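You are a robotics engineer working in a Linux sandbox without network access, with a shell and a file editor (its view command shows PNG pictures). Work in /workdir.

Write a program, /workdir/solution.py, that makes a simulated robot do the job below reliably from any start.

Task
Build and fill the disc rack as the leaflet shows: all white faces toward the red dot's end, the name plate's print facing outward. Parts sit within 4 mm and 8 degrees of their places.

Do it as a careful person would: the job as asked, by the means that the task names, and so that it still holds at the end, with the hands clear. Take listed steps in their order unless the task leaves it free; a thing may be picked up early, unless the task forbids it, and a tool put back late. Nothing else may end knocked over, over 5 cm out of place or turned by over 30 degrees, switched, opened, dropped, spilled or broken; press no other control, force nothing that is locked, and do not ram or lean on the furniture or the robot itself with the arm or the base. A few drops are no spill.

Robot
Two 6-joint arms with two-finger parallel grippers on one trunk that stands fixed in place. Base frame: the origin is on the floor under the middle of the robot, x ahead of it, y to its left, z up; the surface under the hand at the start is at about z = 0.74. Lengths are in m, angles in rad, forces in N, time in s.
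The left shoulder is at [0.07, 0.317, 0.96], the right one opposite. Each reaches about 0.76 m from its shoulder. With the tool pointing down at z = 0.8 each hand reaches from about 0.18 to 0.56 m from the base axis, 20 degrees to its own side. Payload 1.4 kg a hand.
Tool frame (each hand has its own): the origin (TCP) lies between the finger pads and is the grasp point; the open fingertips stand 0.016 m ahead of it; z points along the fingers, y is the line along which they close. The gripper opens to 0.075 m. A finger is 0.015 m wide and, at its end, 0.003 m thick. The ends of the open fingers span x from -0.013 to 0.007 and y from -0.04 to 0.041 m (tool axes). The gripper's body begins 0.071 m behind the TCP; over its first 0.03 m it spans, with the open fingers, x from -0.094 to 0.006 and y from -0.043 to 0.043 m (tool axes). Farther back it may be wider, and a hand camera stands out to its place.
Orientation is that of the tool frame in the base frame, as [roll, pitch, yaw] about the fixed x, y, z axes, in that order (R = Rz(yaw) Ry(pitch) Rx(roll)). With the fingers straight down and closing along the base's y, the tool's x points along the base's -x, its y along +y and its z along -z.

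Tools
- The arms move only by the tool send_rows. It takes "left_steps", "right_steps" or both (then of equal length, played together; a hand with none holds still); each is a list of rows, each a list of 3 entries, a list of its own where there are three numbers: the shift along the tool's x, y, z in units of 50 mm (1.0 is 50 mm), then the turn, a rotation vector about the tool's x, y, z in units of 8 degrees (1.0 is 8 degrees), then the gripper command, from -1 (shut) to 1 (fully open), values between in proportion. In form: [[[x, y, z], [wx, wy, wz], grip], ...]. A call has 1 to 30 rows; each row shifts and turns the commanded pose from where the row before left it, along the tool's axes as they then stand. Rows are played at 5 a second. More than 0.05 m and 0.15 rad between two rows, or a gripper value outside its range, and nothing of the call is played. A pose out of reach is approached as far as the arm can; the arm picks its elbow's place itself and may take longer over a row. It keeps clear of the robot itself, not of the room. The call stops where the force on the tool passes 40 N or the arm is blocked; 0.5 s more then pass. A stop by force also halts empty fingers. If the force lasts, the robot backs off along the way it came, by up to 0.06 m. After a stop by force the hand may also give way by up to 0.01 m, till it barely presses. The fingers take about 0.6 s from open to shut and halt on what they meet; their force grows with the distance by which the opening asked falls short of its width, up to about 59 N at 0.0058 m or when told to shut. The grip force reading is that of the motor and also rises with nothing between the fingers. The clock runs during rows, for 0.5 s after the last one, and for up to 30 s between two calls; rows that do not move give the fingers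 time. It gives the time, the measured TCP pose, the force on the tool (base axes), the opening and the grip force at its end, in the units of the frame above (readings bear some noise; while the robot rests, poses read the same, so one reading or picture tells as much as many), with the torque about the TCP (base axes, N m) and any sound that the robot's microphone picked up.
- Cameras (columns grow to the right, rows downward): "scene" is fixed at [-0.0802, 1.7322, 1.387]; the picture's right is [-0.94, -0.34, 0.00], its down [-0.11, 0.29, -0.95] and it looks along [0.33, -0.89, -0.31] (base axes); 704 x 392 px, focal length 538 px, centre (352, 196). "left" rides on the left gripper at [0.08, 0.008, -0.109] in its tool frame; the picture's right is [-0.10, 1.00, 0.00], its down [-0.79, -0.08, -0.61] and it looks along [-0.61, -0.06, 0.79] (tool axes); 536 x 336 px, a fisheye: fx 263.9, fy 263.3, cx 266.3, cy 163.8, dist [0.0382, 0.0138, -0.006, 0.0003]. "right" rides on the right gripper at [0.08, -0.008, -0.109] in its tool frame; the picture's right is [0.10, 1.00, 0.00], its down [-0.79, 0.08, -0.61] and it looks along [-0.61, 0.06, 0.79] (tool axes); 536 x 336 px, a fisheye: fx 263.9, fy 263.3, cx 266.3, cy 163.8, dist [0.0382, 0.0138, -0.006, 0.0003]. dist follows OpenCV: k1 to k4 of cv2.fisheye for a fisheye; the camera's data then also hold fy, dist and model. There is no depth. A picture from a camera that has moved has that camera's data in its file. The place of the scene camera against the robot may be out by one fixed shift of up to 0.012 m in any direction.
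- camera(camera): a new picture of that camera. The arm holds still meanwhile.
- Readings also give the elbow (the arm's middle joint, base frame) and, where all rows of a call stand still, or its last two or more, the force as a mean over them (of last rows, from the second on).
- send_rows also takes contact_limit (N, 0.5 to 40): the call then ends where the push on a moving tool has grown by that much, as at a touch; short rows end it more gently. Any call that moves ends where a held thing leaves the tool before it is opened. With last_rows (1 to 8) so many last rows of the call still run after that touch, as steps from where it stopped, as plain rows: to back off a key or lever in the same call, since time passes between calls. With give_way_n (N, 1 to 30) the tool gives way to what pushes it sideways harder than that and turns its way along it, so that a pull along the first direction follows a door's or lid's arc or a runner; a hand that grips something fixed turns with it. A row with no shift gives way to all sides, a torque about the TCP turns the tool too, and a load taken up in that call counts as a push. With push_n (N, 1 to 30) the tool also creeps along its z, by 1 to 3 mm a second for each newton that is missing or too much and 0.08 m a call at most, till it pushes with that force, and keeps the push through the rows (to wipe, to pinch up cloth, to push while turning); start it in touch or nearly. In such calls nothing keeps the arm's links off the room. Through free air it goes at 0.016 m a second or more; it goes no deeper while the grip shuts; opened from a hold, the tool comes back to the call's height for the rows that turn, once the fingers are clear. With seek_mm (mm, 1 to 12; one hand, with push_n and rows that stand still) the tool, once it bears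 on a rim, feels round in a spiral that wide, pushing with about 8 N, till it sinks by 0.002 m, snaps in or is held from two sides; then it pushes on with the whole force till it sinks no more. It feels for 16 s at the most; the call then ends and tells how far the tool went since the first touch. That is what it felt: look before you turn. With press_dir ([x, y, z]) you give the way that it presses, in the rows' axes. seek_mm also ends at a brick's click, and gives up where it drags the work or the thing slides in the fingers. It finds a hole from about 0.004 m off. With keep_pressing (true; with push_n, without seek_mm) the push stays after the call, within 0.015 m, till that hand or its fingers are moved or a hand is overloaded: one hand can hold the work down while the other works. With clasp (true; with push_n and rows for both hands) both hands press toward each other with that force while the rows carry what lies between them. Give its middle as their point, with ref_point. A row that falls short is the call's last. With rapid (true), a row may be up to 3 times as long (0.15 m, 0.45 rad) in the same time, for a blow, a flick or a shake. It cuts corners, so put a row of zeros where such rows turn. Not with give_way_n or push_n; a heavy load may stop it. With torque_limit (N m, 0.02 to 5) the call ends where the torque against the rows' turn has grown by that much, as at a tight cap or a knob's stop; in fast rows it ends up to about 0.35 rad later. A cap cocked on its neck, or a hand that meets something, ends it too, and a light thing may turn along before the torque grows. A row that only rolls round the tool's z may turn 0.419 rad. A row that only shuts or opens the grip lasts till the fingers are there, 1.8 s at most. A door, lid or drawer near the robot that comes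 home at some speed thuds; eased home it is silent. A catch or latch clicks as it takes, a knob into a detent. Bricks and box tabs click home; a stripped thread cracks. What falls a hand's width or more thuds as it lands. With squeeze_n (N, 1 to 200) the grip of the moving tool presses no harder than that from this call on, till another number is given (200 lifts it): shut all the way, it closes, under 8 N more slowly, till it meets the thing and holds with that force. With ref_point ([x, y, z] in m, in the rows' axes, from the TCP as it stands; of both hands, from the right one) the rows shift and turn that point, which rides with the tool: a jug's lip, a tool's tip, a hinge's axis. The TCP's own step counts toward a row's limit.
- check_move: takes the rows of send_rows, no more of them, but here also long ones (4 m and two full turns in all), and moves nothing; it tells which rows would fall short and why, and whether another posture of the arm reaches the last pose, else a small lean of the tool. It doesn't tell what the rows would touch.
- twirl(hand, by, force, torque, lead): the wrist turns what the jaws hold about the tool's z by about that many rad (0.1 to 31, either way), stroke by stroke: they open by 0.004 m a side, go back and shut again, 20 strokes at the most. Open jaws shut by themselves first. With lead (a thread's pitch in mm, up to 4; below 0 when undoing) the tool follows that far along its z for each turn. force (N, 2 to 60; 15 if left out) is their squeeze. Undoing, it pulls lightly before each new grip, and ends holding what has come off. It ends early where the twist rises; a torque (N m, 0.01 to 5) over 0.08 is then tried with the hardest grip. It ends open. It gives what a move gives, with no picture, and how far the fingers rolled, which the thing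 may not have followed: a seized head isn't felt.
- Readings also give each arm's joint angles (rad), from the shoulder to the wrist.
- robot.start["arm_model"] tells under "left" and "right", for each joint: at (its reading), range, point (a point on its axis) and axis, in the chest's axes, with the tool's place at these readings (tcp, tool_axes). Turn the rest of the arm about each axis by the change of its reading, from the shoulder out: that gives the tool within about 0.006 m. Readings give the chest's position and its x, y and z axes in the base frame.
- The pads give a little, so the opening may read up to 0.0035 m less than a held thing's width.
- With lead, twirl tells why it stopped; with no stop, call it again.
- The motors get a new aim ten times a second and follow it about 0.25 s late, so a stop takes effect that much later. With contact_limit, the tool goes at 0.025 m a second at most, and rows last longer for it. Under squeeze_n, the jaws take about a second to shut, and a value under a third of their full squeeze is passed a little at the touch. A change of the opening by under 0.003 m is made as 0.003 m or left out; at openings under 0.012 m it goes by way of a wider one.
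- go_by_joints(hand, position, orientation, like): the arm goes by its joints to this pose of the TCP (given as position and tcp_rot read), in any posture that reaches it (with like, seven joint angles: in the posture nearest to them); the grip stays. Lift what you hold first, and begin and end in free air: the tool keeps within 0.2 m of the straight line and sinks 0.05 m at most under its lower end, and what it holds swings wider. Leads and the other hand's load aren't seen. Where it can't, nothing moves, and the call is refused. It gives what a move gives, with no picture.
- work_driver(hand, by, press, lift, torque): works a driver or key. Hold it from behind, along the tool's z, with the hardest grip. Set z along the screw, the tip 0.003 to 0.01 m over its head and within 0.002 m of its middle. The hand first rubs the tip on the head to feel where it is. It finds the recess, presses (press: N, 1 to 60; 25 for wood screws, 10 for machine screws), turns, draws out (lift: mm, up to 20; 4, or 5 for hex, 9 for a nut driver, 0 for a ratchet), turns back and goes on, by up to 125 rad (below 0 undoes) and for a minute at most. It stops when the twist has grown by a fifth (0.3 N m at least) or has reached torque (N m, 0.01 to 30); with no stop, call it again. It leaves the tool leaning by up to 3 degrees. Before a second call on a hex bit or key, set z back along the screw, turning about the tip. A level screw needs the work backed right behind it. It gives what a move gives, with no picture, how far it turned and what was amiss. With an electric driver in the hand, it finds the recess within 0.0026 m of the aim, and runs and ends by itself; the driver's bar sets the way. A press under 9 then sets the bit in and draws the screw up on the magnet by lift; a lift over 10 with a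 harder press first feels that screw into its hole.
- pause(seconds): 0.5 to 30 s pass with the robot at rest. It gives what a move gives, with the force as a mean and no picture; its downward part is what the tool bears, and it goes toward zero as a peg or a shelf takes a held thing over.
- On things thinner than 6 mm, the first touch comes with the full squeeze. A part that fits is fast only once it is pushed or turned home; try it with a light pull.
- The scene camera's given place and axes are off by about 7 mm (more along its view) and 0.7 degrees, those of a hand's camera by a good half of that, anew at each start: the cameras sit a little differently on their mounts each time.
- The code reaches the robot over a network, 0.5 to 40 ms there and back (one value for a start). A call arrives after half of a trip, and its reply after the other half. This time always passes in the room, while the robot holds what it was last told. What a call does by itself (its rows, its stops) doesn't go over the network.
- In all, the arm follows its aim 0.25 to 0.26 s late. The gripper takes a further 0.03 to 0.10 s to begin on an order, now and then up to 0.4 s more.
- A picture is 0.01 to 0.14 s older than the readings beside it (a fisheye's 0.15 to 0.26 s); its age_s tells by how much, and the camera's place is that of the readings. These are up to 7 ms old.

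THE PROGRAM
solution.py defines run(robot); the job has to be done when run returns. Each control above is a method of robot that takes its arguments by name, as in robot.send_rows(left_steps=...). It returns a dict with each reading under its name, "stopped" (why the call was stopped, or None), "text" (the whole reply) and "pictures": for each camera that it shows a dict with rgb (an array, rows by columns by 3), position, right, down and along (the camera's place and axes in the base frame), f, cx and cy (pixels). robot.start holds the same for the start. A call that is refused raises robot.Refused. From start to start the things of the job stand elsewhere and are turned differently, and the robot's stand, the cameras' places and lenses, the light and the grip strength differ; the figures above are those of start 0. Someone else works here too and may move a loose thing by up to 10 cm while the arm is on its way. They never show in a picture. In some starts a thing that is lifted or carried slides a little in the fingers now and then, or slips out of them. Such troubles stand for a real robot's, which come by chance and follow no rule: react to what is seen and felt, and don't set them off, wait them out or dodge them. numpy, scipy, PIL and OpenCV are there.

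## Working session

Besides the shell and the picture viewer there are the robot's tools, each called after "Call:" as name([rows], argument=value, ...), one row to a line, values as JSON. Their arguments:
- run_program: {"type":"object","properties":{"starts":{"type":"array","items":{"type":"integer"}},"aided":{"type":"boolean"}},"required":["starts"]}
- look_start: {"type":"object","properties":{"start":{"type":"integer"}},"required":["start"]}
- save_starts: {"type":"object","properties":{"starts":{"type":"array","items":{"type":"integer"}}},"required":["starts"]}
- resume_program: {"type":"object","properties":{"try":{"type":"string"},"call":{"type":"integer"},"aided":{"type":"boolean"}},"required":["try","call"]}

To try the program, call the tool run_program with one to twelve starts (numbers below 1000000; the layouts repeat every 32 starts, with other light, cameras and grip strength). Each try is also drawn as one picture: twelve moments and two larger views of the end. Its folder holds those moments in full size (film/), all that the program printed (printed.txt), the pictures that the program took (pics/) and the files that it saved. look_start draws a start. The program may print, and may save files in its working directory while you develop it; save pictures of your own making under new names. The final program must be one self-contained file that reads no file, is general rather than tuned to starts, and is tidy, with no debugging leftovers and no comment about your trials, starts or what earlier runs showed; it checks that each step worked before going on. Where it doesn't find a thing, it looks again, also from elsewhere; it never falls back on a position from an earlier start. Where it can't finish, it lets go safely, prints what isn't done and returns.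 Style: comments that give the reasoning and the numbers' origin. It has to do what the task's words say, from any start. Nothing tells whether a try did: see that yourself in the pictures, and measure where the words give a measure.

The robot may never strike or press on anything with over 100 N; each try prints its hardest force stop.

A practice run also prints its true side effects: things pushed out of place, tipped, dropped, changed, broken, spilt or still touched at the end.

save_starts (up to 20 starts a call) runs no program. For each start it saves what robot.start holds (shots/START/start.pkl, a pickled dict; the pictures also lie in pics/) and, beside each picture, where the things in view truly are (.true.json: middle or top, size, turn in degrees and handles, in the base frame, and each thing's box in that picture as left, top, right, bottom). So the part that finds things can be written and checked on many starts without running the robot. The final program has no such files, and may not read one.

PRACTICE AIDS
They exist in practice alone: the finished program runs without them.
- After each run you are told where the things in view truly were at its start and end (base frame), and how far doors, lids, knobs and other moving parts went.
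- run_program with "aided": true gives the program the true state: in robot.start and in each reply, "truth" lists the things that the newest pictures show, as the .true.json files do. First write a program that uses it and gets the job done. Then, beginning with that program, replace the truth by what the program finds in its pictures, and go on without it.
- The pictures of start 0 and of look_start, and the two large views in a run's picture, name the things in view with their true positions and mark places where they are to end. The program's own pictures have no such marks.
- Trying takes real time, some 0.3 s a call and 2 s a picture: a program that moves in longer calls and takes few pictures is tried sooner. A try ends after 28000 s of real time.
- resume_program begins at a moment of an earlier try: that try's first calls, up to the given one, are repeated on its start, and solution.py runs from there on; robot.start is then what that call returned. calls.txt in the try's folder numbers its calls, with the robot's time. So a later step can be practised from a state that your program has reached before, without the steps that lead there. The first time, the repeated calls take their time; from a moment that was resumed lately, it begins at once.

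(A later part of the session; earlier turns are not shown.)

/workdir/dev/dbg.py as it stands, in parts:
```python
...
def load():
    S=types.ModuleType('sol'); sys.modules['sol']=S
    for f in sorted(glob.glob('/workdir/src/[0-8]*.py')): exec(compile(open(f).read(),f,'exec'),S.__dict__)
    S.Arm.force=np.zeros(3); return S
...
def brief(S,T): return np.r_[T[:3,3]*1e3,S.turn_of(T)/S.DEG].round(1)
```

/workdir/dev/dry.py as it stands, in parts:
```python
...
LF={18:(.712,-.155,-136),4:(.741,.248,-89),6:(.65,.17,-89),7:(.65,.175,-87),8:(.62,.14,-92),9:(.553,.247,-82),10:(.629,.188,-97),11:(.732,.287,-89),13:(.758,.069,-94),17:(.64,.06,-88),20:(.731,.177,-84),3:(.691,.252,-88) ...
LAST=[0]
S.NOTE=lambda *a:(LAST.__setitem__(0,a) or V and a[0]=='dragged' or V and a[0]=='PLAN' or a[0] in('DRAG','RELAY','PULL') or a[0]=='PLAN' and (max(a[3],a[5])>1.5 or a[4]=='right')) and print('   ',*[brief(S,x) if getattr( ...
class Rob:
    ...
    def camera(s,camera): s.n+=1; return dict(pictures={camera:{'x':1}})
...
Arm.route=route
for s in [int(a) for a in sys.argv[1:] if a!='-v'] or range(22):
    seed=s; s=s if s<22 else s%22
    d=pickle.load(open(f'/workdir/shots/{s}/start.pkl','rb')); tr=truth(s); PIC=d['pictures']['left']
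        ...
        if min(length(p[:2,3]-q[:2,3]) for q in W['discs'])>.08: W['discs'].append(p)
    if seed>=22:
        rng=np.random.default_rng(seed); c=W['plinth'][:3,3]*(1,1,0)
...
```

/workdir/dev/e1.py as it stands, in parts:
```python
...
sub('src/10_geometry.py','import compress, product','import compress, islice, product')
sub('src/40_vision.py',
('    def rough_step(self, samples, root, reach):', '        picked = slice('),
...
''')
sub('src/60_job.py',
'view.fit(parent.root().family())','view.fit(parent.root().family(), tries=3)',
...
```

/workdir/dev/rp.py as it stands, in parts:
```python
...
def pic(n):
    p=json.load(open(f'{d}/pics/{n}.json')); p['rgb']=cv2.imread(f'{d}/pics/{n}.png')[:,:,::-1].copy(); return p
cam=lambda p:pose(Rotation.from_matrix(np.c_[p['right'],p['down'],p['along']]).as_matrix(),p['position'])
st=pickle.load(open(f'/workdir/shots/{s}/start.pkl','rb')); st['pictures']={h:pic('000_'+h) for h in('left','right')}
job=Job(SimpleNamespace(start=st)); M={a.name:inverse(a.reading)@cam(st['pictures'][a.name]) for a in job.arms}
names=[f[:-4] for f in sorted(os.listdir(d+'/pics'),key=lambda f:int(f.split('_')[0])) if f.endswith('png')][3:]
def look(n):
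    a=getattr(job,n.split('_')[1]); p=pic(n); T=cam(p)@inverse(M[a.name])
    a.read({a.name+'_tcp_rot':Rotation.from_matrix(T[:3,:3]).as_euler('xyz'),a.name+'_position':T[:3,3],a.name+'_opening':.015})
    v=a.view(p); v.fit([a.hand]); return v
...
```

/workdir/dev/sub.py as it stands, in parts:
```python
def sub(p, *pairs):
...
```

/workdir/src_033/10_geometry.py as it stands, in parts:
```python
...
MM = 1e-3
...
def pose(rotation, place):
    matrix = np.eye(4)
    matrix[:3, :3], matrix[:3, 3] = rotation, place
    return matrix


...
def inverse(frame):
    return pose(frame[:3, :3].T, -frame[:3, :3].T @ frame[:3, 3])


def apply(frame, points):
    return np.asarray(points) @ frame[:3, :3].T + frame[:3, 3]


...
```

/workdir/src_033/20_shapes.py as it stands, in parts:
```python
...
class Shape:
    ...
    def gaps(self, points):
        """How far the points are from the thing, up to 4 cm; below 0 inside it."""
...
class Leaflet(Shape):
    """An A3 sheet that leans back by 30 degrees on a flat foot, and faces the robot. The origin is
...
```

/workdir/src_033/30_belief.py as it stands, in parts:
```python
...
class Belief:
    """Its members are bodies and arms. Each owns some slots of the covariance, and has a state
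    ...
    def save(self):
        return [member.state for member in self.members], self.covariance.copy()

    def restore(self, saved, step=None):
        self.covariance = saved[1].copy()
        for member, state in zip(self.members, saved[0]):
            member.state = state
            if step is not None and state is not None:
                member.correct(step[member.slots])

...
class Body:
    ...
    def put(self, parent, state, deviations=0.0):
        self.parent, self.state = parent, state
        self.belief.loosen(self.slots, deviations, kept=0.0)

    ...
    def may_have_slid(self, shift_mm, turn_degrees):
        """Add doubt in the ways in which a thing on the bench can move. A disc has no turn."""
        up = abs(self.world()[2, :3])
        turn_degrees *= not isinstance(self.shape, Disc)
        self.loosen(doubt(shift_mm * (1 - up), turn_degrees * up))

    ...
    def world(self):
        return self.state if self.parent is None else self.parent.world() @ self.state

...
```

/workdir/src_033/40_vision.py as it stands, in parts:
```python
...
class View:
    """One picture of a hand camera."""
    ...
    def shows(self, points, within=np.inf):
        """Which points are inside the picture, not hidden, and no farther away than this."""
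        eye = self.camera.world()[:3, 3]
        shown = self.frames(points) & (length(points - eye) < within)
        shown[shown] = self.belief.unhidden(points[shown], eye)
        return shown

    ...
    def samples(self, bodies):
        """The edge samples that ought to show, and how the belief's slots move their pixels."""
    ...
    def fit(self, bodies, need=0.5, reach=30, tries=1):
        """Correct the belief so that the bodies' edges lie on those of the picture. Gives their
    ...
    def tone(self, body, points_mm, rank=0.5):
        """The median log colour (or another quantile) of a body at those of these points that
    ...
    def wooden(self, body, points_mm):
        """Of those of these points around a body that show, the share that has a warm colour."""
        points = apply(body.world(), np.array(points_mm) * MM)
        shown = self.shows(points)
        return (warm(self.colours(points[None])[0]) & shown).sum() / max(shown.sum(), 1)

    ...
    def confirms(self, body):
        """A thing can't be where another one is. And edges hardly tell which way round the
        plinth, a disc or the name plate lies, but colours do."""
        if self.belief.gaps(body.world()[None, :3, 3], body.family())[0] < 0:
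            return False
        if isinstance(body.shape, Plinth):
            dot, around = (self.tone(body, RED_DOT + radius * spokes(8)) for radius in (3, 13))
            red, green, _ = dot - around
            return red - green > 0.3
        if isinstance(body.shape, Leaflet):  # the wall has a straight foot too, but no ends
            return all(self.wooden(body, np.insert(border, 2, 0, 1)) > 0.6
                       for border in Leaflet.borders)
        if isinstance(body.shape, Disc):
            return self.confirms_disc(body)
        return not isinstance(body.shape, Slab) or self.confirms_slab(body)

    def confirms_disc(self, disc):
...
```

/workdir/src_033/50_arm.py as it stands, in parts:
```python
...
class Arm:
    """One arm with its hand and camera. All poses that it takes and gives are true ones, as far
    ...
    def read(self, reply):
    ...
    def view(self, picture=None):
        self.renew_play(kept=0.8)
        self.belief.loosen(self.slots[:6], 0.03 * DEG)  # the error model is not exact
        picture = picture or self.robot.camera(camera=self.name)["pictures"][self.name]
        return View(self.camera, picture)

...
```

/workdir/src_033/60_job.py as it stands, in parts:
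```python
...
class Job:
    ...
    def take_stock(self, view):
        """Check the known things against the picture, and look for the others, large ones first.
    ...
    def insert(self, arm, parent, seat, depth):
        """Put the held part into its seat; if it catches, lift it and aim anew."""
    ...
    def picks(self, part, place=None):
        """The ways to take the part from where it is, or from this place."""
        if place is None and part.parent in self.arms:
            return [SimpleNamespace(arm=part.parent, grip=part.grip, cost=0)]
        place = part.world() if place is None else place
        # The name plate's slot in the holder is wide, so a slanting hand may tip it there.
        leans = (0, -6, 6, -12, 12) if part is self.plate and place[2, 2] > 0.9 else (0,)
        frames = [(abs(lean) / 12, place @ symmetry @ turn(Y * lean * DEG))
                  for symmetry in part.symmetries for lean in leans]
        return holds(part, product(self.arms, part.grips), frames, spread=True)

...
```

View /workdir/v/m.png

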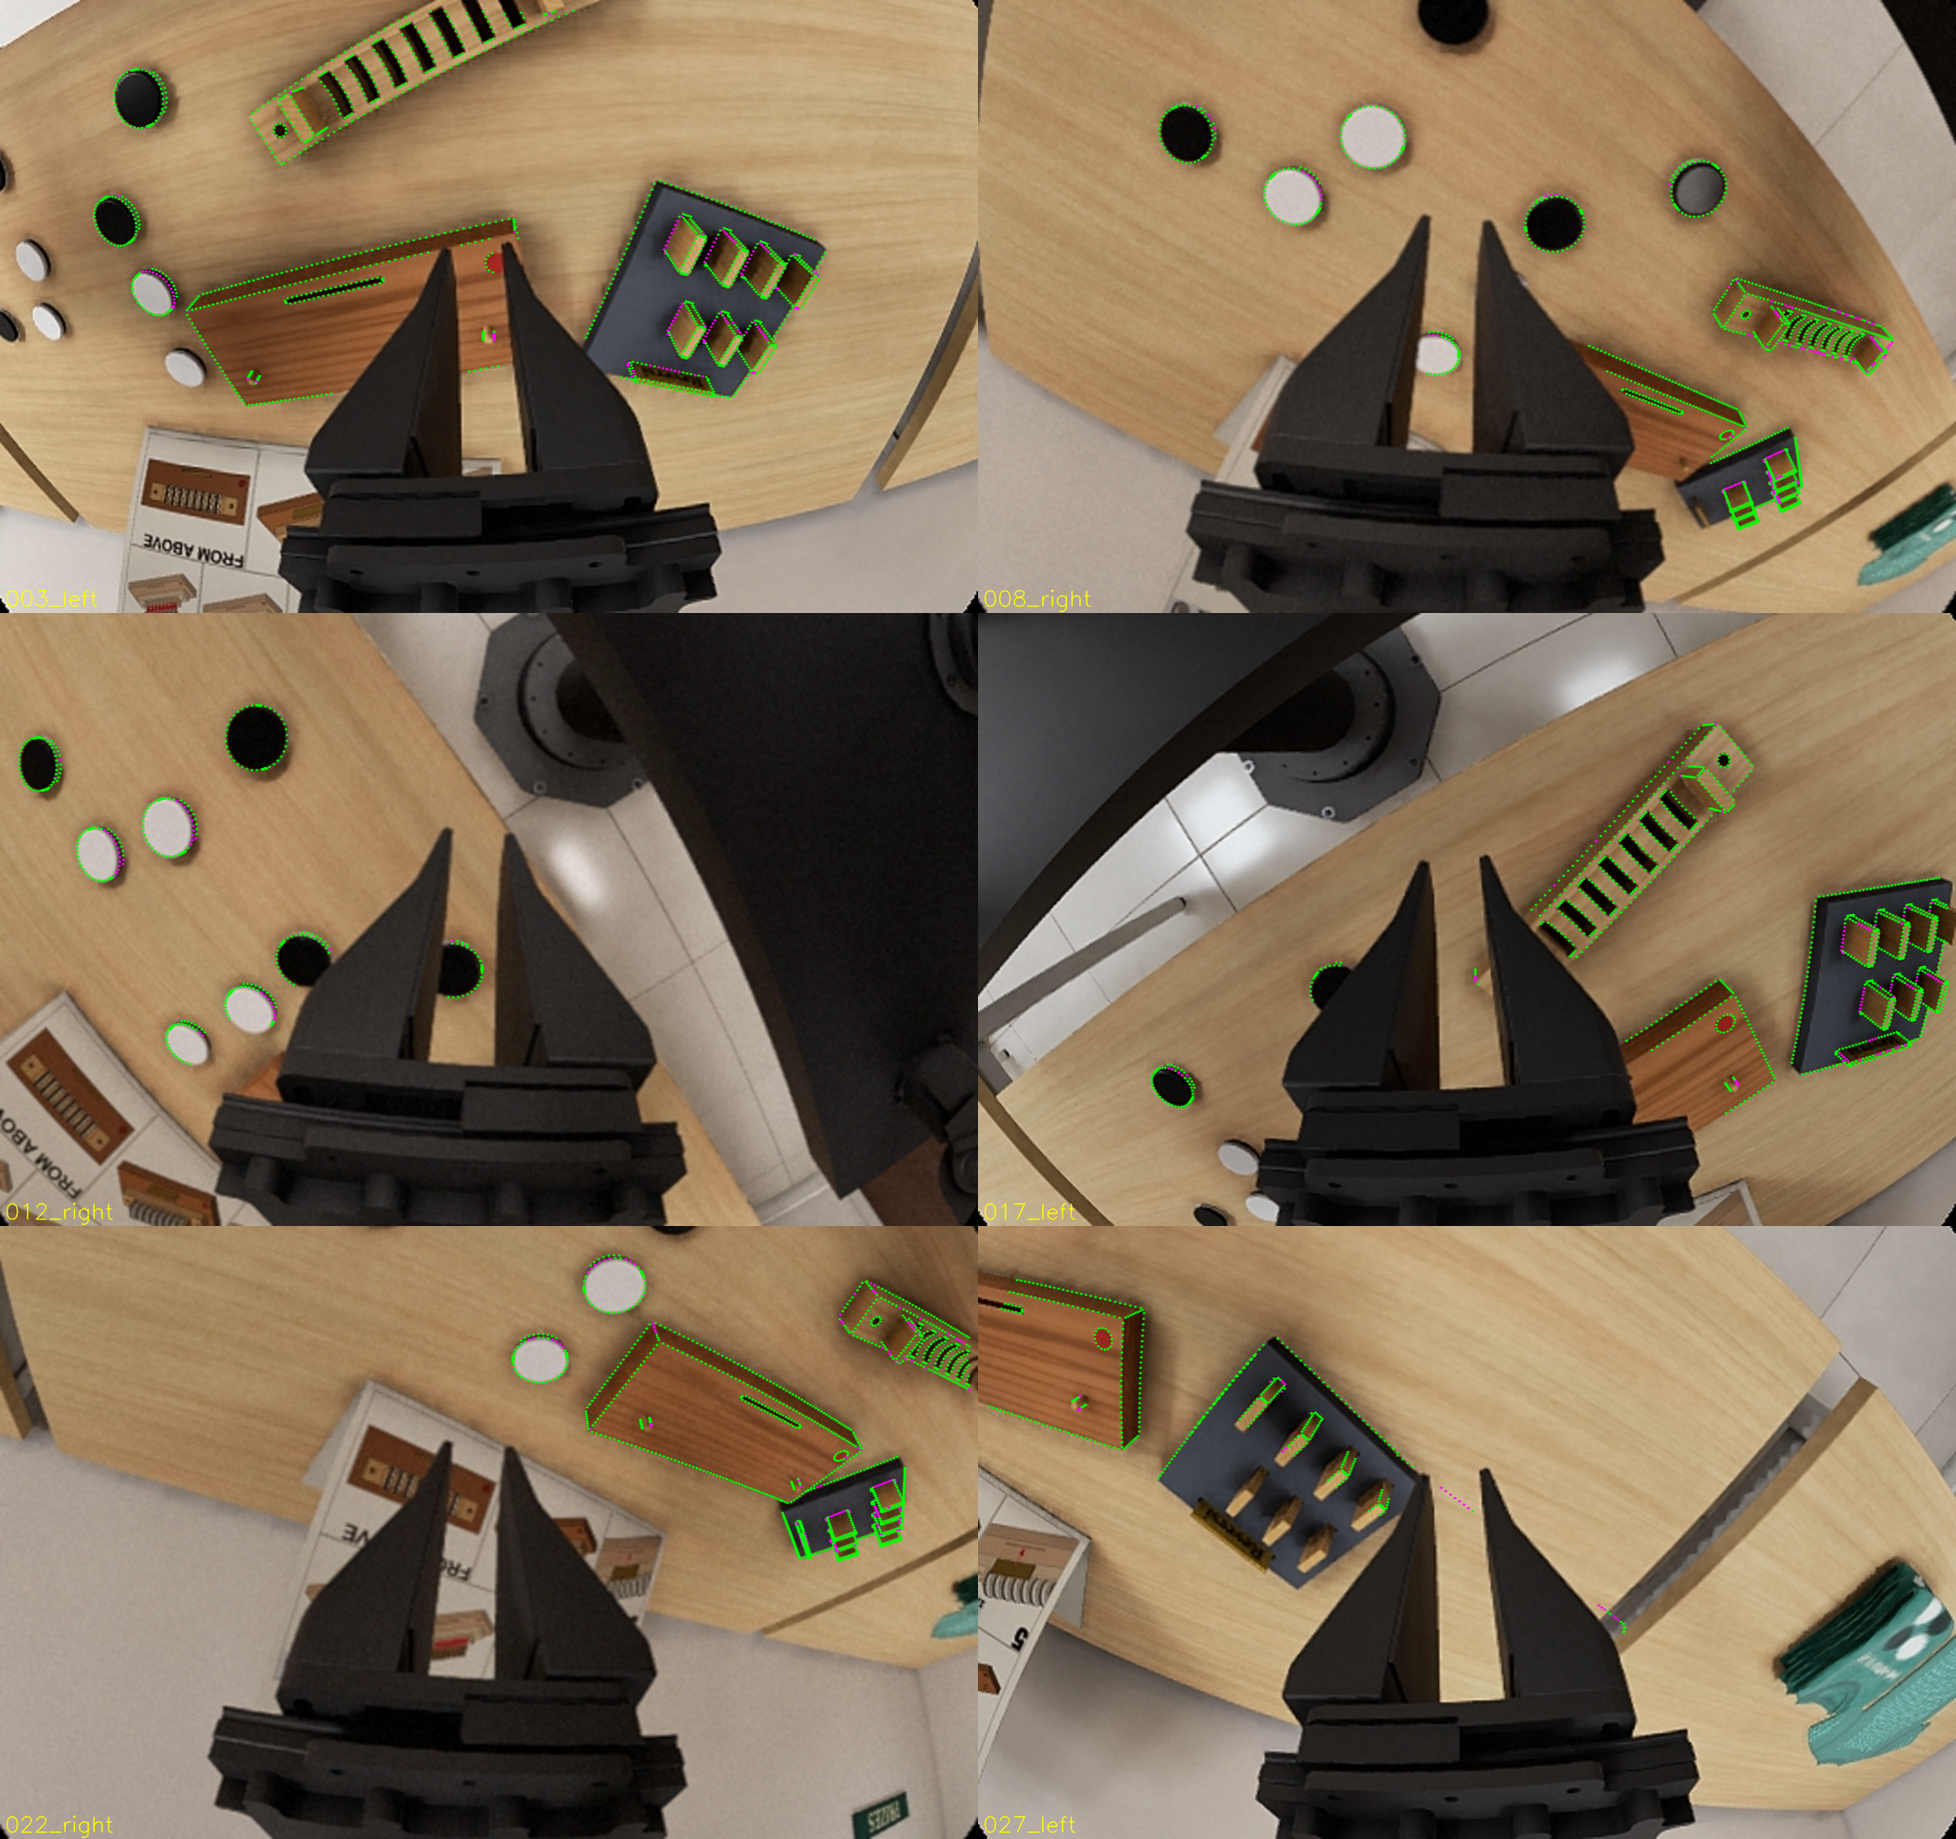

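```bash
cd /workdir/dev; cat > rp2.py <<'E'
from rp import *
rec=View.recognise
def r(self,body,places,sockets=()):
    if body is job.leaflet:
        s0=self.belief.save()
        for p in places:
            body.put(None,p); body.may_have_slid(40,10); sup=self.fit([body],need=.3,reach=12)
            if sup>.5: print('    ',brief(S,p)[[0,1,5]],brief(S,body.world())[[0,1,5]],round(sup,2),round(self.samples([body]).weights.sum()),[round(self.wooden(body,np.insert(b,2,0,1)),2) for b in Leaflet.borders])
            self.belief.restore(s0)
    return rec(self,body,places,sockets)
View.recognise=r
for n in names[:int(sys.argv[2])]:
    print(n); v=look(n); job.take_stock(v)
E
python3 rp2.py 033_start31 6 | sed 's/np.float64//g'; sed -n '/^class Solid/,/^class Plinth/p' ../src/20_shapes.py
```

```text
003_left
     [716.9  56.3 -98. ] [715.8  63.  -97.6] 0.99 58 [(1.0), (0.0), (1.0)]
     [706.9  26.3 -94. ] [714.2  60.9 -98. ] 0.99 58 [(1.0), (0.0), (1.0)]
     [716.9  86.3 -98. ] [717.4  65.3 -97.2] 0.99 58 [(1.0), (0.0), (1.0)]
    stock 5 discs lost
008_right
    stock 1 discs lost
012_right
     [717.9  54.6 -98. ] [720.1  58.2 -98.9] 1.0 59 [(1.0), (0.0), (1.0)]
     [712.9  24.6 -98. ] [720.2  58.  -98.9] 1.0 59 [(1.0), (0.0), (1.0)]
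     [142.9  92.1 -90. ] [149.8  83.  -89.8] 0.63 107 [(1.0), (0.45), (0.0)]
     [142.9 184.6 -90. ] [149.3 200.7 -89.7] 0.56 115 [(1.0), (0.5), (0.76)]
    stock 0 discs lost
017_left
     [138.5 -79.1 -86. ] [146.8 -86.9 -89.8] 0.57 97 [(0.94), (0.42), (0.4)]
    stock 0 discs lost
022_right
     [715.5  61.5 -98. ] [712.8  53.5 -98.7] 0.68 123 [(1.0), (1.0), (1.0)]
     [710.5  31.5 -98. ] [712.4  52.6 -98.6] 0.68 123 [(1.0), (1.0), (1.0)]
     [718.   91.5 -98. ] [758.6  76.7 -95.2] 0.68 106 [(0.12), (1.0), (0.72)]
     [ 735.5  181.5 -102. ] [738.6 213.2 -98.8] 0.53 77 [(1.0), (1.0), (0.47)]
     [ 740.5  211.5 -102. ] [738.4 213.5 -98.7] 0.54 77 [(1.0), (1.0), (0.45)]
    stock 0 discs lost
027_left
     [ 528.   615.8 -106. ] [ 529.3  605.2 -103.8] 0.87 76 [(0.9), (1.0), (1.0)]
    stock 0 discs lost
class Solid:
    """A convex piece of a thing: it hides what is behind it, and the hands keep off it."""

    def __init__(self, corners):
        self.corners = np.array(corners, float) * MM
        self.planes = np.unique(ConvexHull(self.corners).equations.round(6), axis=0)

    def filling(self):
        """Points on the lines between all pairs of corners."""
        shares = np.linspace(0, 0.5, max(3, int(np.ptp(self.corners, axis=0).max() / 0.035)))
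        return np.reshape([self.corners[:, None] * share + self.corners * (1 - share)
                           for share in shares], (-1, 3))

    def heights(self, points):
        """How far the points lie outside each face."""
        return points @ self.planes[:, :3].T + self.planes[:, 3]

    def hides(self, points, eye, grown):
        """Whether the line from each point to the eye has a stretch inside all faces."""
        near, far = self.heights(points) - grown, self.heights(eye) - grown
        drop = near - far + 1e-12
        enters = np.where(drop > 0, near / drop, 0).max(1, initial=0)
        leaves = np.where(drop < 0, near / drop, 1).min(1, initial=1)
        return enters < leaves


def box(xs, ys, zs):
    return Solid(list(product(xs, ys, zs)))


def span(middle, width):
    return middle - width / 2, middle + width / 2


def curve(points, bright=0.0):
    points = np.asarray(points, float) * MM
    middles = (points[1:] + points[:-1]) / 2
    return np.hstack([middles, np.diff(points, axis=0), np.broadcast_to(bright, middles.shape)])


def line(start, end, bright=0.0):
    """Samples about 4 mm apart; the blurred last millimetre at each corner is left out."""
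    start, way = np.array(start, float), np.subtract(end, start)
    inset = min(0.2, 1 / length(way))
    shares = np.linspace(inset, 1 - inset, 4 + int(length(way) / 5))
    return curve(start + shares[:, None] * way, bright)


def rectangle(xs, ys, z, dark=0):
    """A level outline; dark = 1 where its inside is always the darker side."""
    return np.vstack([edge for x, y, side in zip(xs, ys, (-dark, dark))
                      for edge in (line((xs[0], y, z), (xs[1], y, z), Y * side),
                                   line((x, ys[0], z), (x, ys[1], z), X * side))])


def box_edges(xs, ys, zs):
    return np.vstack([rectangle(xs, ys, z) for z in zs]
                     + [line((x, y, zs[0]), (x, y, zs[1])) for x, y in product(xs, ys)])


def spokes(count):
    angles = np.linspace(0, 2 * np.pi, count + 1)
    return np.c_[np.cos(angles), np.sin(angles), 0 * angles]


def circle(centre, radius, dark=0, count=16):
    outward = spokes(count)
    return curve(centre + radius * outward, dark * (outward[1:] + outward[:-1]) / 2)


def silhouette(rim, facing, eye):
    """Of a rim that is dark inside, the part that stands against the background; facing is 1 for
    a top rim and -1 for a bottom one. Where two faces of one dull colour meet, nothing shows."""
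    toward = eye - rim[:, :3]
    return rim[((toward * rim[:, 6:]).sum(1) > 0) != (toward[:, 2] * facing > 0)]


def patch(xs, ys):
    """Points that fill a rectangle, for the plan views by which lost things are found."""
    return np.array(list(product(*(np.arange(low, high + 0.1, 2) for low, high in (xs, ys)))))


def surround(half_x, half_y):
    points = patch(span(0, 2 * half_x + 32), span(0, 2 * half_y + 32))
    return points[(abs(points) > [half_x + 4, half_y + 4]).any(1)]


class Shape:
    """solids and outline describe a thing; the rest tells how to find it. Seen from above at the
    given height, it shows its tint at the points inside and not at those outside. Of the places
    with this likeness, so many rivals are kept, at this spacing. yaws are the turns worth trying,
    and stances the poses that look alike from above."""
    solids = []
    likeness, rivals, spacing = 0.4, 2, 40
    proof = 0.6  # the share of its edges that must show; at a wrong place up to half of them do
    sight = 1000  # from how far away it can be told from other things
    deck = 0  # the height of a flat top on which a dropped part can come to lie
    grown = -0.2  # solids are taken a hair smaller when hiding, or they'd hide their own edges

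    def edges(self, eye):
        return self.outline

    @cached_property
    def points(self):
        """Points all over the thing, about 2 cm apart, which stand for it when room is sought."""
        points = np.vstack([solid.filling() for solid in self.solids])
        return points[np.unique((points / (2.5 * MM)).round(), axis=0, return_index=True)[1]]

    def gaps(self, points):
        """How far the points are from the thing, up to 4 cm; below 0 inside it."""
        gaps = np.full(points.shape[:-1], 0.04)
        for solid in self.solids:
            low, high = solid.corners.min(0) - 0.04, solid.corners.max(0) + 0.04
            near = ((low < points) & (points < high)).all(-1)
            gaps[near] = np.minimum(gaps[near], solid.heights(points[near]).max(1))
        return gaps


PEGS = np.array([(-104, 18, 28), (104, 18, 28)])
RED_DOT = (-123, -36, 28)


class Plinth(Shape):
```

```bash
cd /workdir/dev; nproc; cat > lf1.py <<'E'
"""collect all leaflet candidates in the opening stock pictures of many runs"""
from dbg import *
S=load(); from sol import *
from multiprocessing import Pool
S.NOTE=lambda *a:0
cam=lambda p:pose(Rotation.from_matrix(np.c_[p['right'],p['down'],p['along']]).as_matrix(),p['position'])
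rec=View.recognise
def one(d):
    s=int(d.split('start')[1])%32; out=[]
    def pic(n):
        p=json.load(open(f'{d}/pics/{n}.json')); p['rgb']=cv2.imread(f'{d}/pics/{n}.png')[:,:,::-1].copy(); return p
    st=pickle.load(open(f'/workdir/shots/{s}/start.pkl','rb')); st['pictures']={h:pic('000_'+h) for h in('left','right')}
    job=Job(SimpleNamespace(start=st)); M={a.name:inverse(a.reading)@cam(st['pictures'][a.name]) for a in job.arms}
    names=[f[:-4] for f in sorted(os.listdir(d+'/pics'),key=lambda f:int(f.split('_')[0])) if f.endswith('png')][3:]
    def r(self,body,places,sockets=()):
        if body is not job.leaflet: return rec(self,body,places,sockets) if body not in job.discs else 0
        s0=self.belief.save()
        for p in places:
            body.put(None,p); body.may_have_slid(40,10); sup=self.fit([body],need=.5,reach=12)
            if sup:
                B=[np.insert(b,2,0,1) for b in Leaflet.borders]
                I=Leaflet.inside; I=np.c_[I,3.5+I[:,1]*257/149]
                out.append(dict(run=d[14:],s=s,n=n,p=brief(S,body.world())[[0,1,5]],sup=sup,wood=[self.wooden(body,b) for b in B],shown=[self.shows(apply(body.world(),b*MM)).mean() for b in B],pale=self.tone(body,I,.25)-self.tone(body,B[0]),pw=self.wooden(body,I),old=bool(self.confirms(body)) and sup>=.75,free=self.belief.gaps(body.world()[None,:3,3],[body])[0]>=0))
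            self.belief.restore(s0)
        return 0
    View.recognise=r
    for n in names[:9]:
        p=pic(n)
        if p['position'][2]<1.03 or 'scene' in n: break
        a=getattr(job,n.split('_')[1]); T=cam(p)@inverse(M[a.name])
        a.read({a.name+'_tcp_rot':Rotation.from_matrix(T[:3,:3]).as_euler('xyz'),a.name+'_position':T[:3,3],a.name+'_opening':.015})
        v=a.view(p); v.fit([a.hand]); job.take_stock(v)
    return out
D=[d for d in sorted(glob.glob('/workdir/runs/0*')) if int(d[14:17])>=24 and int(d[14:17])!=32 and os.path.exists(d+'/pics/000_left.png')]
print(len(D)); R=sum(Pool(4).map(one,D,1),[]); pickle.dump(R,open('lf.pkl','wb')); print(len(R))
E
time python3 lf1.py
```

```text
2
64
Still running in the background as job /tmp/bash_jobs.1000/5a297625c39e (pid 12180).
```

```bash
cd /workdir/dev; cat /tmp/bash_jobs.1000/5a297625c39e/stdout | tail -2; cat > lf2.py <<'E'
import pickle,numpy as np,collections
np.set_printoptions(precision=2,suppress=True,linewidth=170)
R=pickle.load(open('lf.pkl','rb'))
T={31:np.array([715,58,-98.])}
for s in range(31):
    P=[r['p'] for r in R if r['s']==s and r['old']]
    if P: T[s]=np.median(P,0)
print({s:tuple(int(x) for x in T[s]) for s in sorted(T)})
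pickle.dump(T,open('leaf.pkl','wb'))
for r in R: r['e']=np.hypot(*(r['p']-T[r['s']])[:2]) if r['s'] in T else -1
def new(r,pale=-.1,sup=.75):
    w,sh=r['wood'],r['shown']
    return r['free'] and r['sup']>=sup and w[0]>.6 and max(w[1:])>.6 and all(w[k]>.6 or sh[k]==0 for k in(1,2)) and r['pale'][2]>pale
def any_(r): 
    w=r['wood']; return r['free'] and r['sup']>=.75 and w[0]>.6 and max(w[1:])>.6 and r['pale'][2]>-.1
good=[r for r in R if 0<=r['e']<25]
print('true pale',np.nanpercentile([r['pale'][2] for r in good],[0,2,10,50,100]),'pw',np.percentile([r['pw'] for r in good],[50,90,98,100]),'sup',np.percentile([r['sup'] for r in good],[2,10,25,50]))
for nm,f in(('old',lambda r:r['old']),('old+pale',lambda r:r['old'] and r['pale'][2]>-.1),('new',new),('any',any_)):
    best={}
    for r in R:
        if f(r) and r['sup']>best.get((r['run'],r['n']),{'sup':0})['sup']: best[r['run'],r['n']]=r
    bad=[r for r in best.values() if r['e']>25]
    print(nm,'pictures',len(best),'bad',len(bad),'runs',len({k[0] for k in best}),'err',np.percentile([r['e'] for r in best.values()],[50,90,97]))
    for r in bad[:14]: print('   ',r['run'],r['n'],r['p'],round(r['e']),round(r['sup'],2),np.array(r['wood']),np.array(r['shown']),r['pale'],round(r['pw'],2))
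E
python3 lf2.py
```

```text
64
1077
{1: (485, 466, -94), 3: (716, 234, -91), 4: (741, 238, -92), 5: (618, 188, -83), 6: (638, 181, -86), 7: (617, 185, -89), 8: (609, -101, -92), 9: (577, 334, -82), 10: (629, 208, -98), 11: (743, 288, -89), 12: (706, 285, -89), 13: (758, 64, -96), 14: (674, 74, -88), 15: (678, 184, -92), 16: (658, 131, -84), 17: (611, 78, -87), 18: (725, -178, -136), 19: (680, 126, -94), 20: (732, 182, -83), 21: (668, -16, -87), 22: (590, 233, -91), 23: (638, 291, -87), 24: (632, 104, -83), 25: (555, 167, -97), 26: (640, 347, -98), 27: (706, 146, -89), 28: (623, -235, -93), 29: (730, 298, -85), 30: (704, 325, -82), 31: (715, 58, -98)}
true pale [-0.01  0.14  0.34  0.5   0.94] pw [0.12 0.22 0.49 0.73] sup [0.58 0.69 0.88 0.97]
old pictures 76 bad 21 runs 52 err [  8.81  95.11 342.5 ]
    025_start135 005_left [685.8 190.2 -89.7] 68 1.0 [1. 1. 1.] [0.43 0.46 1.  ] [0.16 0.36 0.64] 0.83
    025_start136 037_left [618.8 -37.9 -98.2] 64 0.88 [1.   1.   0.86] [1.   0.47 1.  ] [0.03 0.2  0.46] 0.1
    025_start137 005_left [588.8 380.7 -82. ] 48 1.0 [1. 1. 1.] [0.87 1.   1.  ] [0.06 0.21 0.46] 0.11
    025_start143 024_right [ 765.4 -116.6 -100.1] 314 0.87 [1.   0.94 1.  ] [1.   0.85 1.  ] [0.07 0.22 0.45] 0.16
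    025_start147 003_left [692.2 235.9 -91.3] 110 1.0 [1. 1. 1.] [0.53 0.68 1.  ] [0.18 0.55 0.94] 0.07
    027_start145 037_left [633.9  65.4 -88.4] 26 0.96 [1.   1.   0.98] [1.   1.   0.98] [0.08 0.23 0.5 ] 0.09
    027_start149 022_right [688.5 150.  -87.7] 168 0.9 [1.   0.99 1.  ] [1.   0.96 1.  ] [0.03 0.19 0.45] 0.12
    029_start199 005_left [580.7 370.6 -89. ] 188 1.0 [1.   0.95 1.  ] [0.47 0.86 1.  ] [0.15 0.34 0.63] 0.0
    029_start208 037_left [655.2  86.7 -84.4] 45 0.99 [1. 1. 1.] [1.   1.   0.98] [0.08 0.24 0.51] 0.58
    029_start208 041_left [645.5 104.1 -85.4] 31 1.0 [1. 1. 1.] [0.75 1.   0.91] [0.06 0.22 0.48] 0.65
    029_start210 014_right [ 746.2 -154.4 -134. ] 32 1.0 [1. 1. 1.] [1.   0.98 0.79] [0.17 0.32 0.55] 0.11
    030_start235 024_right [794.  -37.6 -95.2] 330 0.95 [1. 1. 1.] [1.   0.86 0.13] [0.03 0.2  0.45] 0.56
    031_start263 005_left [654.  177.3 -86.2] 38 0.99 [1. 1. 1.] [0.45 0.99 1.  ] [0.16 0.35 0.64] 0.0
    031_start263 014_right [367.3 -71.5 -94.1] 359 0.93 [1.   0.8  0.99] [1.   0.31 1.  ] [0.81 0.92 1.04] 0.02
old+pale pictures 75 bad 20 runs 51 err [  8.4   75.52 326.16]
    025_start135 005_left [685.8 190.2 -89.7] 68 1.0 [1. 1. 1.] [0.43 0.46 1.  ] [0.16 0.36 0.64] 0.83
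    025_start136 037_left [618.8 -37.9 -98.2] 64 0.88 [1.   1.   0.86] [1.   0.47 1.  ] [0.03 0.2  0.46] 0.1
    025_start137 005_left [588.8 380.7 -82. ] 48 1.0 [1. 1. 1.] [0.87 1.   1.  ] [0.06 0.21 0.46] 0.11
    025_start143 024_right [ 765.4 -116.6 -100.1] 314 0.87 [1.   0.94 1.  ] [1.   0.85 1.  ] [0.07 0.22 0.45] 0.16
    025_start147 003_left [692.2 235.9 -91.3] 110 1.0 [1. 1. 1.] [0.53 0.68 1.  ] [0.18 0.55 0.94] 0.07
    027_start145 037_left [633.9  65.4 -88.4] 26 0.96 [1.   1.   0.98] [1.   1.   0.98] [0.08 0.23 0.5 ] 0.09
    027_start149 022_right [688.5 150.  -87.7] 168 0.9 [1.   0.99 1.  ] [1.   0.96 1.  ] [0.03 0.19 0.45] 0.12
    029_start199 005_left [580.7 370.6 -89. ] 188 1.0 [1.   0.95 1.  ] [0.47 0.86 1.  ] [0.15 0.34 0.63] 0.0
    029_start208 037_left [655.2  86.7 -84.4] 45 0.99 [1. 1. 1.] [1.   1.   0.98] [0.08 0.24 0.51] 0.58
    029_start208 041_left [645.5 104.1 -85.4] 31 1.0 [1. 1. 1.] [0.75 1.   0.91] [0.06 0.22 0.48] 0.65
    029_start210 014_right [ 746.2 -154.4 -134. ] 32 1.0 [1. 1. 1.] [1.   0.98 0.79] [0.17 0.32 0.55] 0.11
    030_start235 024_right [794.  -37.6 -95.2] 330 0.95 [1. 1. 1.] [1.   0.86 0.13] [0.03 0.2  0.45] 0.56
    031_start263 005_left [654.  177.3 -86.2] 38 0.99 [1. 1. 1.] [0.45 0.99 1.  ] [0.16 0.35 0.64] 0.0
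    031_start263 014_right [367.3 -71.5 -94.1] 359 0.93 [1.   0.8  0.99] [1.   0.31 1.  ] [0.81 0.92 1.04] 0.02
new pictures 132 bad 51 runs 58 err [ 10.07 145.35 341.17]
    025_start131 019_left [751.9 262.7 -89. ] 45 1.0 [1. 1. 0.] [0.48 1.   0.  ] [0.02 0.16 0.4 ] 0.27
    025_start135 005_left [685.8 190.2 -89.7] 68 1.0 [1. 1. 1.] [0.43 0.46 1.  ] [0.16 0.36 0.64] 0.83
    025_start136 003_left [685.  -57.  -92.4] 87 0.99 [1. 0. 1.] [0.6  0.   0.99] [0.13 0.34 0.62] 0.07
    025_start136 022_right [643.8 112.9 -95.5] 217 0.84 [1.   0.   0.97] [0.9 0.  1. ] [-0.05  0.11  0.33] 0.28
    025_start136 027_left [733.5 -23.1 -95.7] 146 1.0 [1. 1. 0.] [0.44 1.   0.  ] [0.01 0.11 0.33] 0.27
    025_start136 037_left [618.8 -37.9 -98.2] 64 0.88 [1.   1.   0.86] [1.   0.47 1.  ] [0.03 0.2  0.46] 0.1
    025_start136 041_left [555.  -23.7 -95.9] 95 1.0 [1. 0. 1.] [0.84 0.   0.96] [0.04 0.2  0.45] 0.13
    025_start137 005_left [588.8 380.7 -82. ] 48 1.0 [1. 1. 1.] [0.87 1.   1.  ] [0.06 0.21 0.46] 0.11
    025_start137 010_right [ 795.2 -343.6  -94.5] 712 0.78 [1.   0.98 0.  ] [0.85 0.37 0.  ] [-0.09  0.02  0.27] 0.0
    025_start137 019_left [644.6 342.  -81.7] 68 1.0 [0.99 1.   0.  ] [0.48 1.   0.  ] [0.04 0.18 0.43] 0.19
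    025_start143 024_right [ 765.4 -116.6 -100.1] 314 0.87 [1.   0.94 1.  ] [1.   0.85 1.  ] [0.07 0.22 0.45] 0.16
    025_start146 010_right [ 768.6 -168.5 -133.3] 44 0.91 [1. 0. 1.] [0.9 0.  1. ] [0.08 0.22 0.46] 0.0
    025_start147 003_left [692.2 235.9 -91.3] 110 1.0 [1. 1. 1.] [0.53 0.68 1.  ] [0.18 0.55 0.94] 0.07
    027_start140 004_left [648.3 388.1 -88. ] 118 1.0 [1. 1. 0.] [0.68 1.   0.  ] [-0.01  0.13  0.38] 0.15
any pictures 138 bad 55 runs 60 err [ 10.43 139.51 339.53]
    025_start131 019_left [751.9 262.7 -89. ] 45 1.0 [1. 1. 0.] [0.48 1.   0.  ] [0.02 0.16 0.4 ] 0.27
    025_start135 005_left [685.8 190.2 -89.7] 68 1.0 [1. 1. 1.] [0.43 0.46 1.  ] [0.16 0.36 0.64] 0.83
    025_start136 003_left [685.  -57.  -92.4] 87 0.99 [1. 0. 1.] [0.6  0.   0.99] [0.13 0.34 0.62] 0.07
    025_start136 022_right [643.8 112.9 -95.5] 217 0.84 [1.   0.   0.97] [0.9 0.  1. ] [-0.05  0.11  0.33] 0.28
    025_start136 027_left [733.5 -23.1 -95.7] 146 1.0 [1. 1. 0.] [0.44 1.   0.  ] [0.01 0.11 0.33] 0.27
    025_start136 037_left [618.8 -37.9 -98.2] 64 0.88 [1.   1.   0.86] [1.   0.47 1.  ] [0.03 0.2  0.46] 0.1
    025_start136 041_left [555.  -23.7 -95.9] 95 1.0 [1. 0. 1.] [0.84 0.   0.96] [0.04 0.2  0.45] 0.13
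    025_start137 005_left [588.8 380.7 -82. ] 48 1.0 [1. 1. 1.] [0.87 1.   1.  ] [0.06 0.21 0.46] 0.11
    025_start137 010_right [ 795.2 -343.6  -94.5] 712 0.78 [1.   0.98 0.  ] [0.85 0.37 0.  ] [-0.09  0.02  0.27] 0.0
    025_start137 019_left [644.6 342.  -81.7] 68 1.0 [0.99 1.   0.  ] [0.48 1.   0.  ] [0.04 0.18 0.43] 0.19
    025_start143 024_right [ 765.4 -116.6 -100.1] 314 0.87 [1.   0.94 1.  ] [1.   0.85 1.  ] [0.07 0.22 0.45] 0.16
    025_start146 010_right [ 768.6 -168.5 -133.3] 44 0.91 [1. 0. 1.] [0.9 0.  1. ] [0.08 0.22 0.46] 0.0
    025_start147 003_left [692.2 235.9 -91.3] 110 1.0 [1. 1. 1.] [0.53 0.68 1.  ] [0.18 0.55 0.94] 0.07
    027_start140 004_left [648.3 388.1 -88. ] 118 1.0 [1. 1. 0.] [0.68 1.   0.  ] [-0.01  0.13  0.38] 0.15
```

```bash
cd /workdir/dev; python3 - <<'E'
s=open('lf1.py').read()
s=s.replace("M={a.name:inverse(a.reading)@cam(st['pictures'][a.name]) for a in job.arms}","M={h:Arm(SimpleNamespace(start=st),Belief(),h).camera.state for h in('left','right')}").replace(">=24",">=29").replace("Pool(4)","Pool(2)")
open('lf1.py','w').write(s)
s=open('lf2.py').read()
i=s.index("T={31"); j=s.index("def new")
s=s[:i]+'''T={}
for k in {r['run'] for r in R}:
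    P=[r['p'] for r in R if r['run']==k and r['old'] and r['pale'][2]>-.1]
    if P: T[k]=P[-1]
T['033_start31']=np.array([715,58,-98.])
print({s[2:].replace('start',''):tuple(int(x) for x in T[s]) for s in sorted(T)})
for r in R: r['e']=np.hypot(*(r['p']-T[r['run']])[:2]) if r['run'] in T else -1
'''+s[j:]
open('lf2.py','w').write(s)
E
timeout 570 python3 lf1.py && python3 lf2.py
```

```text
40
680
{'9_142': (653, 262, -88), '9_178': (708, -160, -137), '9_195': (704, 244, -89), '9_199': (653, 183, -86), '9_200': (639, 117, -94), '9_201': (545, 251, -82), '9_208': (652, 104, -90), '9_210': (708, -159, -137), '9_211': (661, 128, -93), '9_212': (721, 201, -83), '0_224': (641, 307, -90), '0_225': (591, 207, -95), '0_228': (735, 245, -91), '0_230': (644, 188, -89), '0_234': (633, 199, -96), '0_235': (742, 295, -89), '0_237': (750, 69, -95), '0_241': (627, 61, -89), '0_245': (684, 149, -87), '1_259': (704, 249, -90), '1_263': (652, 181, -86), '1_265': (546, 251, -82), '1_268': (627, 369, -89), '1_270': (650, 263, -87), '1_271': (684, 193, -92), '1_272': (652, 105, -90), '1_273': (628, 60, -89), '3_22': (589, 234, -91), '3_23': (637, 291, -87), '3_24': (632, 105, -84), '3_25': (556, 166, -97), '3_26': (639, 348, -97), '3_27': (705, 146, -89), '3_28': (622, -236, -93), '3_29': (730, 299, -85), '3_30': (704, 324, -82), '3_31': (715, 58, -98), '5_26': (639, 348, -98), '5_28': (623, -236, -93)}
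true pale [0.02 0.21 0.35 0.48 1.01] pw [0.13 0.42 0.66 0.68] sup [0.56 0.69 0.89 0.98]
old pictures 60 bad 1 runs 39 err [ 0.55  4.27 10.7 ]
    033_start31 027_left [ 529.3  603.6 -103.8] 576 0.87 [0.9 1.  1. ] [0.56 0.84 1.  ] [-1.55 -1.47 -1.3 ] 0.45
old+pale pictures 59 bad 0 runs 38 err [0.5  3.42 7.3 ]
new pictures 96 bad 2 runs 40 err [ 1.1   8.29 14.85]
    030_start241 005_left [642.7  89.7 -86.1] 31 0.77 [1.   0.   0.78] [0.73 0.   0.98] [0.12 0.3  0.58] 0.07
    033_start27 005_left [688.4 121.1 -93.6] 31 1.0 [1. 0. 1.] [0.57 0.   1.  ] [0.11 0.27 0.53] 0.05
any pictures 97 bad 2 runs 40 err [ 1.13  8.2  14.77]
    030_start241 005_left [642.7  89.7 -86.1] 31 0.77 [1.   0.   0.78] [0.73 0.   0.98] [0.12 0.3  0.58] 0.07
    033_start27 005_left [688.4 121.1 -93.6] 31 1.0 [1. 0. 1.] [0.57 0.   1.  ] [0.11 0.27 0.53] 0.05
```

```bash
cd /workdir/dev; cat > e2.py <<'E'
from sub import sub
sub('src/40_vision.py',
("        if isinstance(body.shape, Leaflet):  # the wall","        if isinstance(body.shape, Disc):\n            return self.confirms_disc"),
'''        if isinstance(body.shape, Leaflet):
            # The wall has a straight foot too, but no ends; so has the holder, but it is dark.
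            paper, *borders = (np.insert(points, 2, height, 1) for points, height
                               in zip([Leaflet.inside, *Leaflet.borders], (30, 0, 0, 0)))
            return (all(self.wooden(body, border) > 0.6 for border in borders)
                    and (self.tone(body, paper) - self.tone(body, borders[0])).mean() > -0.4)
''')
sub('src/60_job.py',
'''        # The name plate's slot in the holder is wide, so a slanting hand may tip it there.
        leans = (0, -6, 6, -12, 12) if part is self.plate and place[2, 2] > 0.9 else (0,)
''','''        # The holder's slots have 2.3 mm of play at a depth of 10 mm, so a slab may tip in them.
        upright = isinstance(part.shape, Slab) and place[2, 2] > 0.9
        leans = (0, -6, 6, -12, 12) if upright else (0,)
''')
s=open('dry.py').read()
s=s.replace("LAST=[0]","LF.update({int(k.split('start')[1])%32:(v[0]/1e3,v[1]/1e3,v[2]) for k,v in pickle.load(open('/workdir/dev/leaf.pkl','rb')).items()})\nLAST=[0]",1).replace("or range(22)","or range(32)").replace("s=s if s<22 else s%22","s=s%32").replace("seed>=22","seed>=32")
open('dry.py','w').write(s)
E
python3 e2.py; python3 rp.py 033_start31 6 | tail -1; python3 rp.py 033_start26 3 | tail -1; python3 dry.py -v 26 | grep -v found
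```

```text
027_left plinth [553.3 173.  -83. ] holder [ 569.2  452.5 -111.8] rail [355.6 260.7 109.3]
015_left plinth [449.1 319.1 -98.9] holder [ 436.8  612.1 -125.2] rail [265.7 251.2  99.8] leaflet [637.8 363.8 -93.7]Traceback (most recent call last):
  File "/workdir/dev/dry.py", line 8, in <module>
    LF.update({int(k.split('start')[1])%32:(v[0]/1e3,v[1]/1e3,v[2]) for k,v in pickle.load(open('/workdir/dev/leaf.pkl','rb')).items()})
                   ^^^^^^^
AttributeError: 'int' object has no attribute 'split'
```

```bash
cd /workdir/dev; diff -r ../src_033 ../src | grep -c '^[<>]'; echo "pickle.dump(T,open('leaf.pkl','wb'))" >> lf2.py; python3 lf2.py >/dev/null; timeout 500 python3 dry.py -v 26 | grep -v found; sed -n '/^class Hand/,$p' ../src/20_shapes.py; sed -n '/^def hand_at/,/^def /p' ../src/10_geometry.py
```

```text
14
    RELAY rail left 2.31
    PLAN rail left 0.39 left 0.12 5 5
    PLAN divider no. 1 left 1.34 left 0.09 6 6
    PLAN divider no. 2 left 0.74 left 0.08 6 6
    PLAN divider no. 3 left 0.29 left 0.07 22 22
    PLAN divider no. 4 left 0.29 left 0.06 22 22
    PLAN divider no. 5 left 1.7 left 0.05 22 22
    PLAN divider no. 6 left 1.03 left 0.11 5 5
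    PLAN divider no. 7 left 0.37 left 0.04 22 22
    PLAN disc no. 6 right 0.16 left 0.21 5 0
    PLAN disc no. 1 right 0.11 left 0.2 5 0
    PLAN disc no. 8 right 0.31 left 0.19 12 0
    PLAN disc no. 4 right 0.12 left 0.18 12 0
    PLAN disc no. 3 right 0.23 left 0.17 13 0
    PLAN disc no. 5 right 0.12 left 0.16 5 0
    PLAN disc no. 7 right 0.11 left 0.15 5 0
    PLAN disc no. 2 right 0.35 left 0.14 7 0
    PLAN name plate left 0.44 left 0.64 9 9
26 654s 189 pictures, cpu 36 
class Hand(Shape):
    """The gripper in the tool frame. BACK and HEEL trace a finger's outline as its own camera
    sees it (y counts from the pad); fitting them tells how the camera sits on its mount."""
    BACK = np.array([(6.8, 3.57, 10.1), (6.7, 4.84, 3.5), (6.55, 6.08, -2.65), (6.45, 7.35, -10.2),
                     (6.4, 9.88, -17.2), (6.4, 13.98, -26.65), (6.55, 17.3, -35.2),
                     (6.8, 20.4, -42.9), (7.2, 22.8, -50), (7.5, 23.7, -54.4), (7.9, 24.1, -58.6)])
    HEEL = np.array([(0.8, 0.57, 17.1), (-3, -0.32, 13.9), (-7.9, -0.24, 9.6), (-15.5, -0.06, 2.5),
                     (-24.5, 0.53, -6.7), (-33, 1.1, -16.3), (-41, 1.5, -26.3)])
    SECTIONS = [((-2, 7), 3, 16), ((-28, 7), 7.4, -10), ((-72, 8), 24, -55)]  # x, thickness, z
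    CASING = [box((-94, 6), (-45, 45), (-105, -62)), box((-85, 0), (-40, 40), (-200, -105))]
    CAMERA = Solid([(80 + 0.61 * back + 0.79 * up, y, -109 - 0.79 * back + 0.61 * up)
                    for back, up, y in product((4, 35), (-20, 20), (-30, 30))])
    grown = 1.5  # edges this near to the black fingers would be taken for the fingers' own

    def __init__(self, opening):
        self.half = opening / MM / 2
        self.fingers = [Solid([(x, side * (self.half + y), z) for xs, thick, z in pair
                               for x in xs for y in (0, thick)])
                        for pair in zip(self.SECTIONS, self.SECTIONS[1:]) for side in (-1, 1)]
        self.solids = self.fingers + self.CASING + [self.CAMERA]

    def margins(self):
        """The room that each point needs: 1 mm at the fingertips, which are aimed by sight, and
        10 mm from the casing on."""
        return np.interp(self.points[:, 2] / MM, (-60, 10), (10, 1)) * MM

    def edges(self, eye):
        runs = []
        for side in (-1, 1):
            end = np.array([(8.2, 0.3, 12.1), (8.2, 2.2, 12.1)])
            for trace, bright in ((self.BACK, Y * side), (self.HEEL, -Y * side), (end, Z)):
                trace = (trace + Y * self.half) * (1, side, 1)
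                runs += [line(a, b, bright) for a, b in zip(trace, trace[1:])]
        return np.vstack(runs)


def hand_at(tip, yaw=0.0, pitch=0.0):
    """The tool pose with the fingertips at tip. Without angles the fingers point down and close
    along y; pitch swings them toward +x about the closing line."""
    return shift(*tip) @ turn(Z * yaw) @ turn(Y * (np.pi - pitch)) @ shift(*-FINGERTIP)


def apart(tool, other):
```

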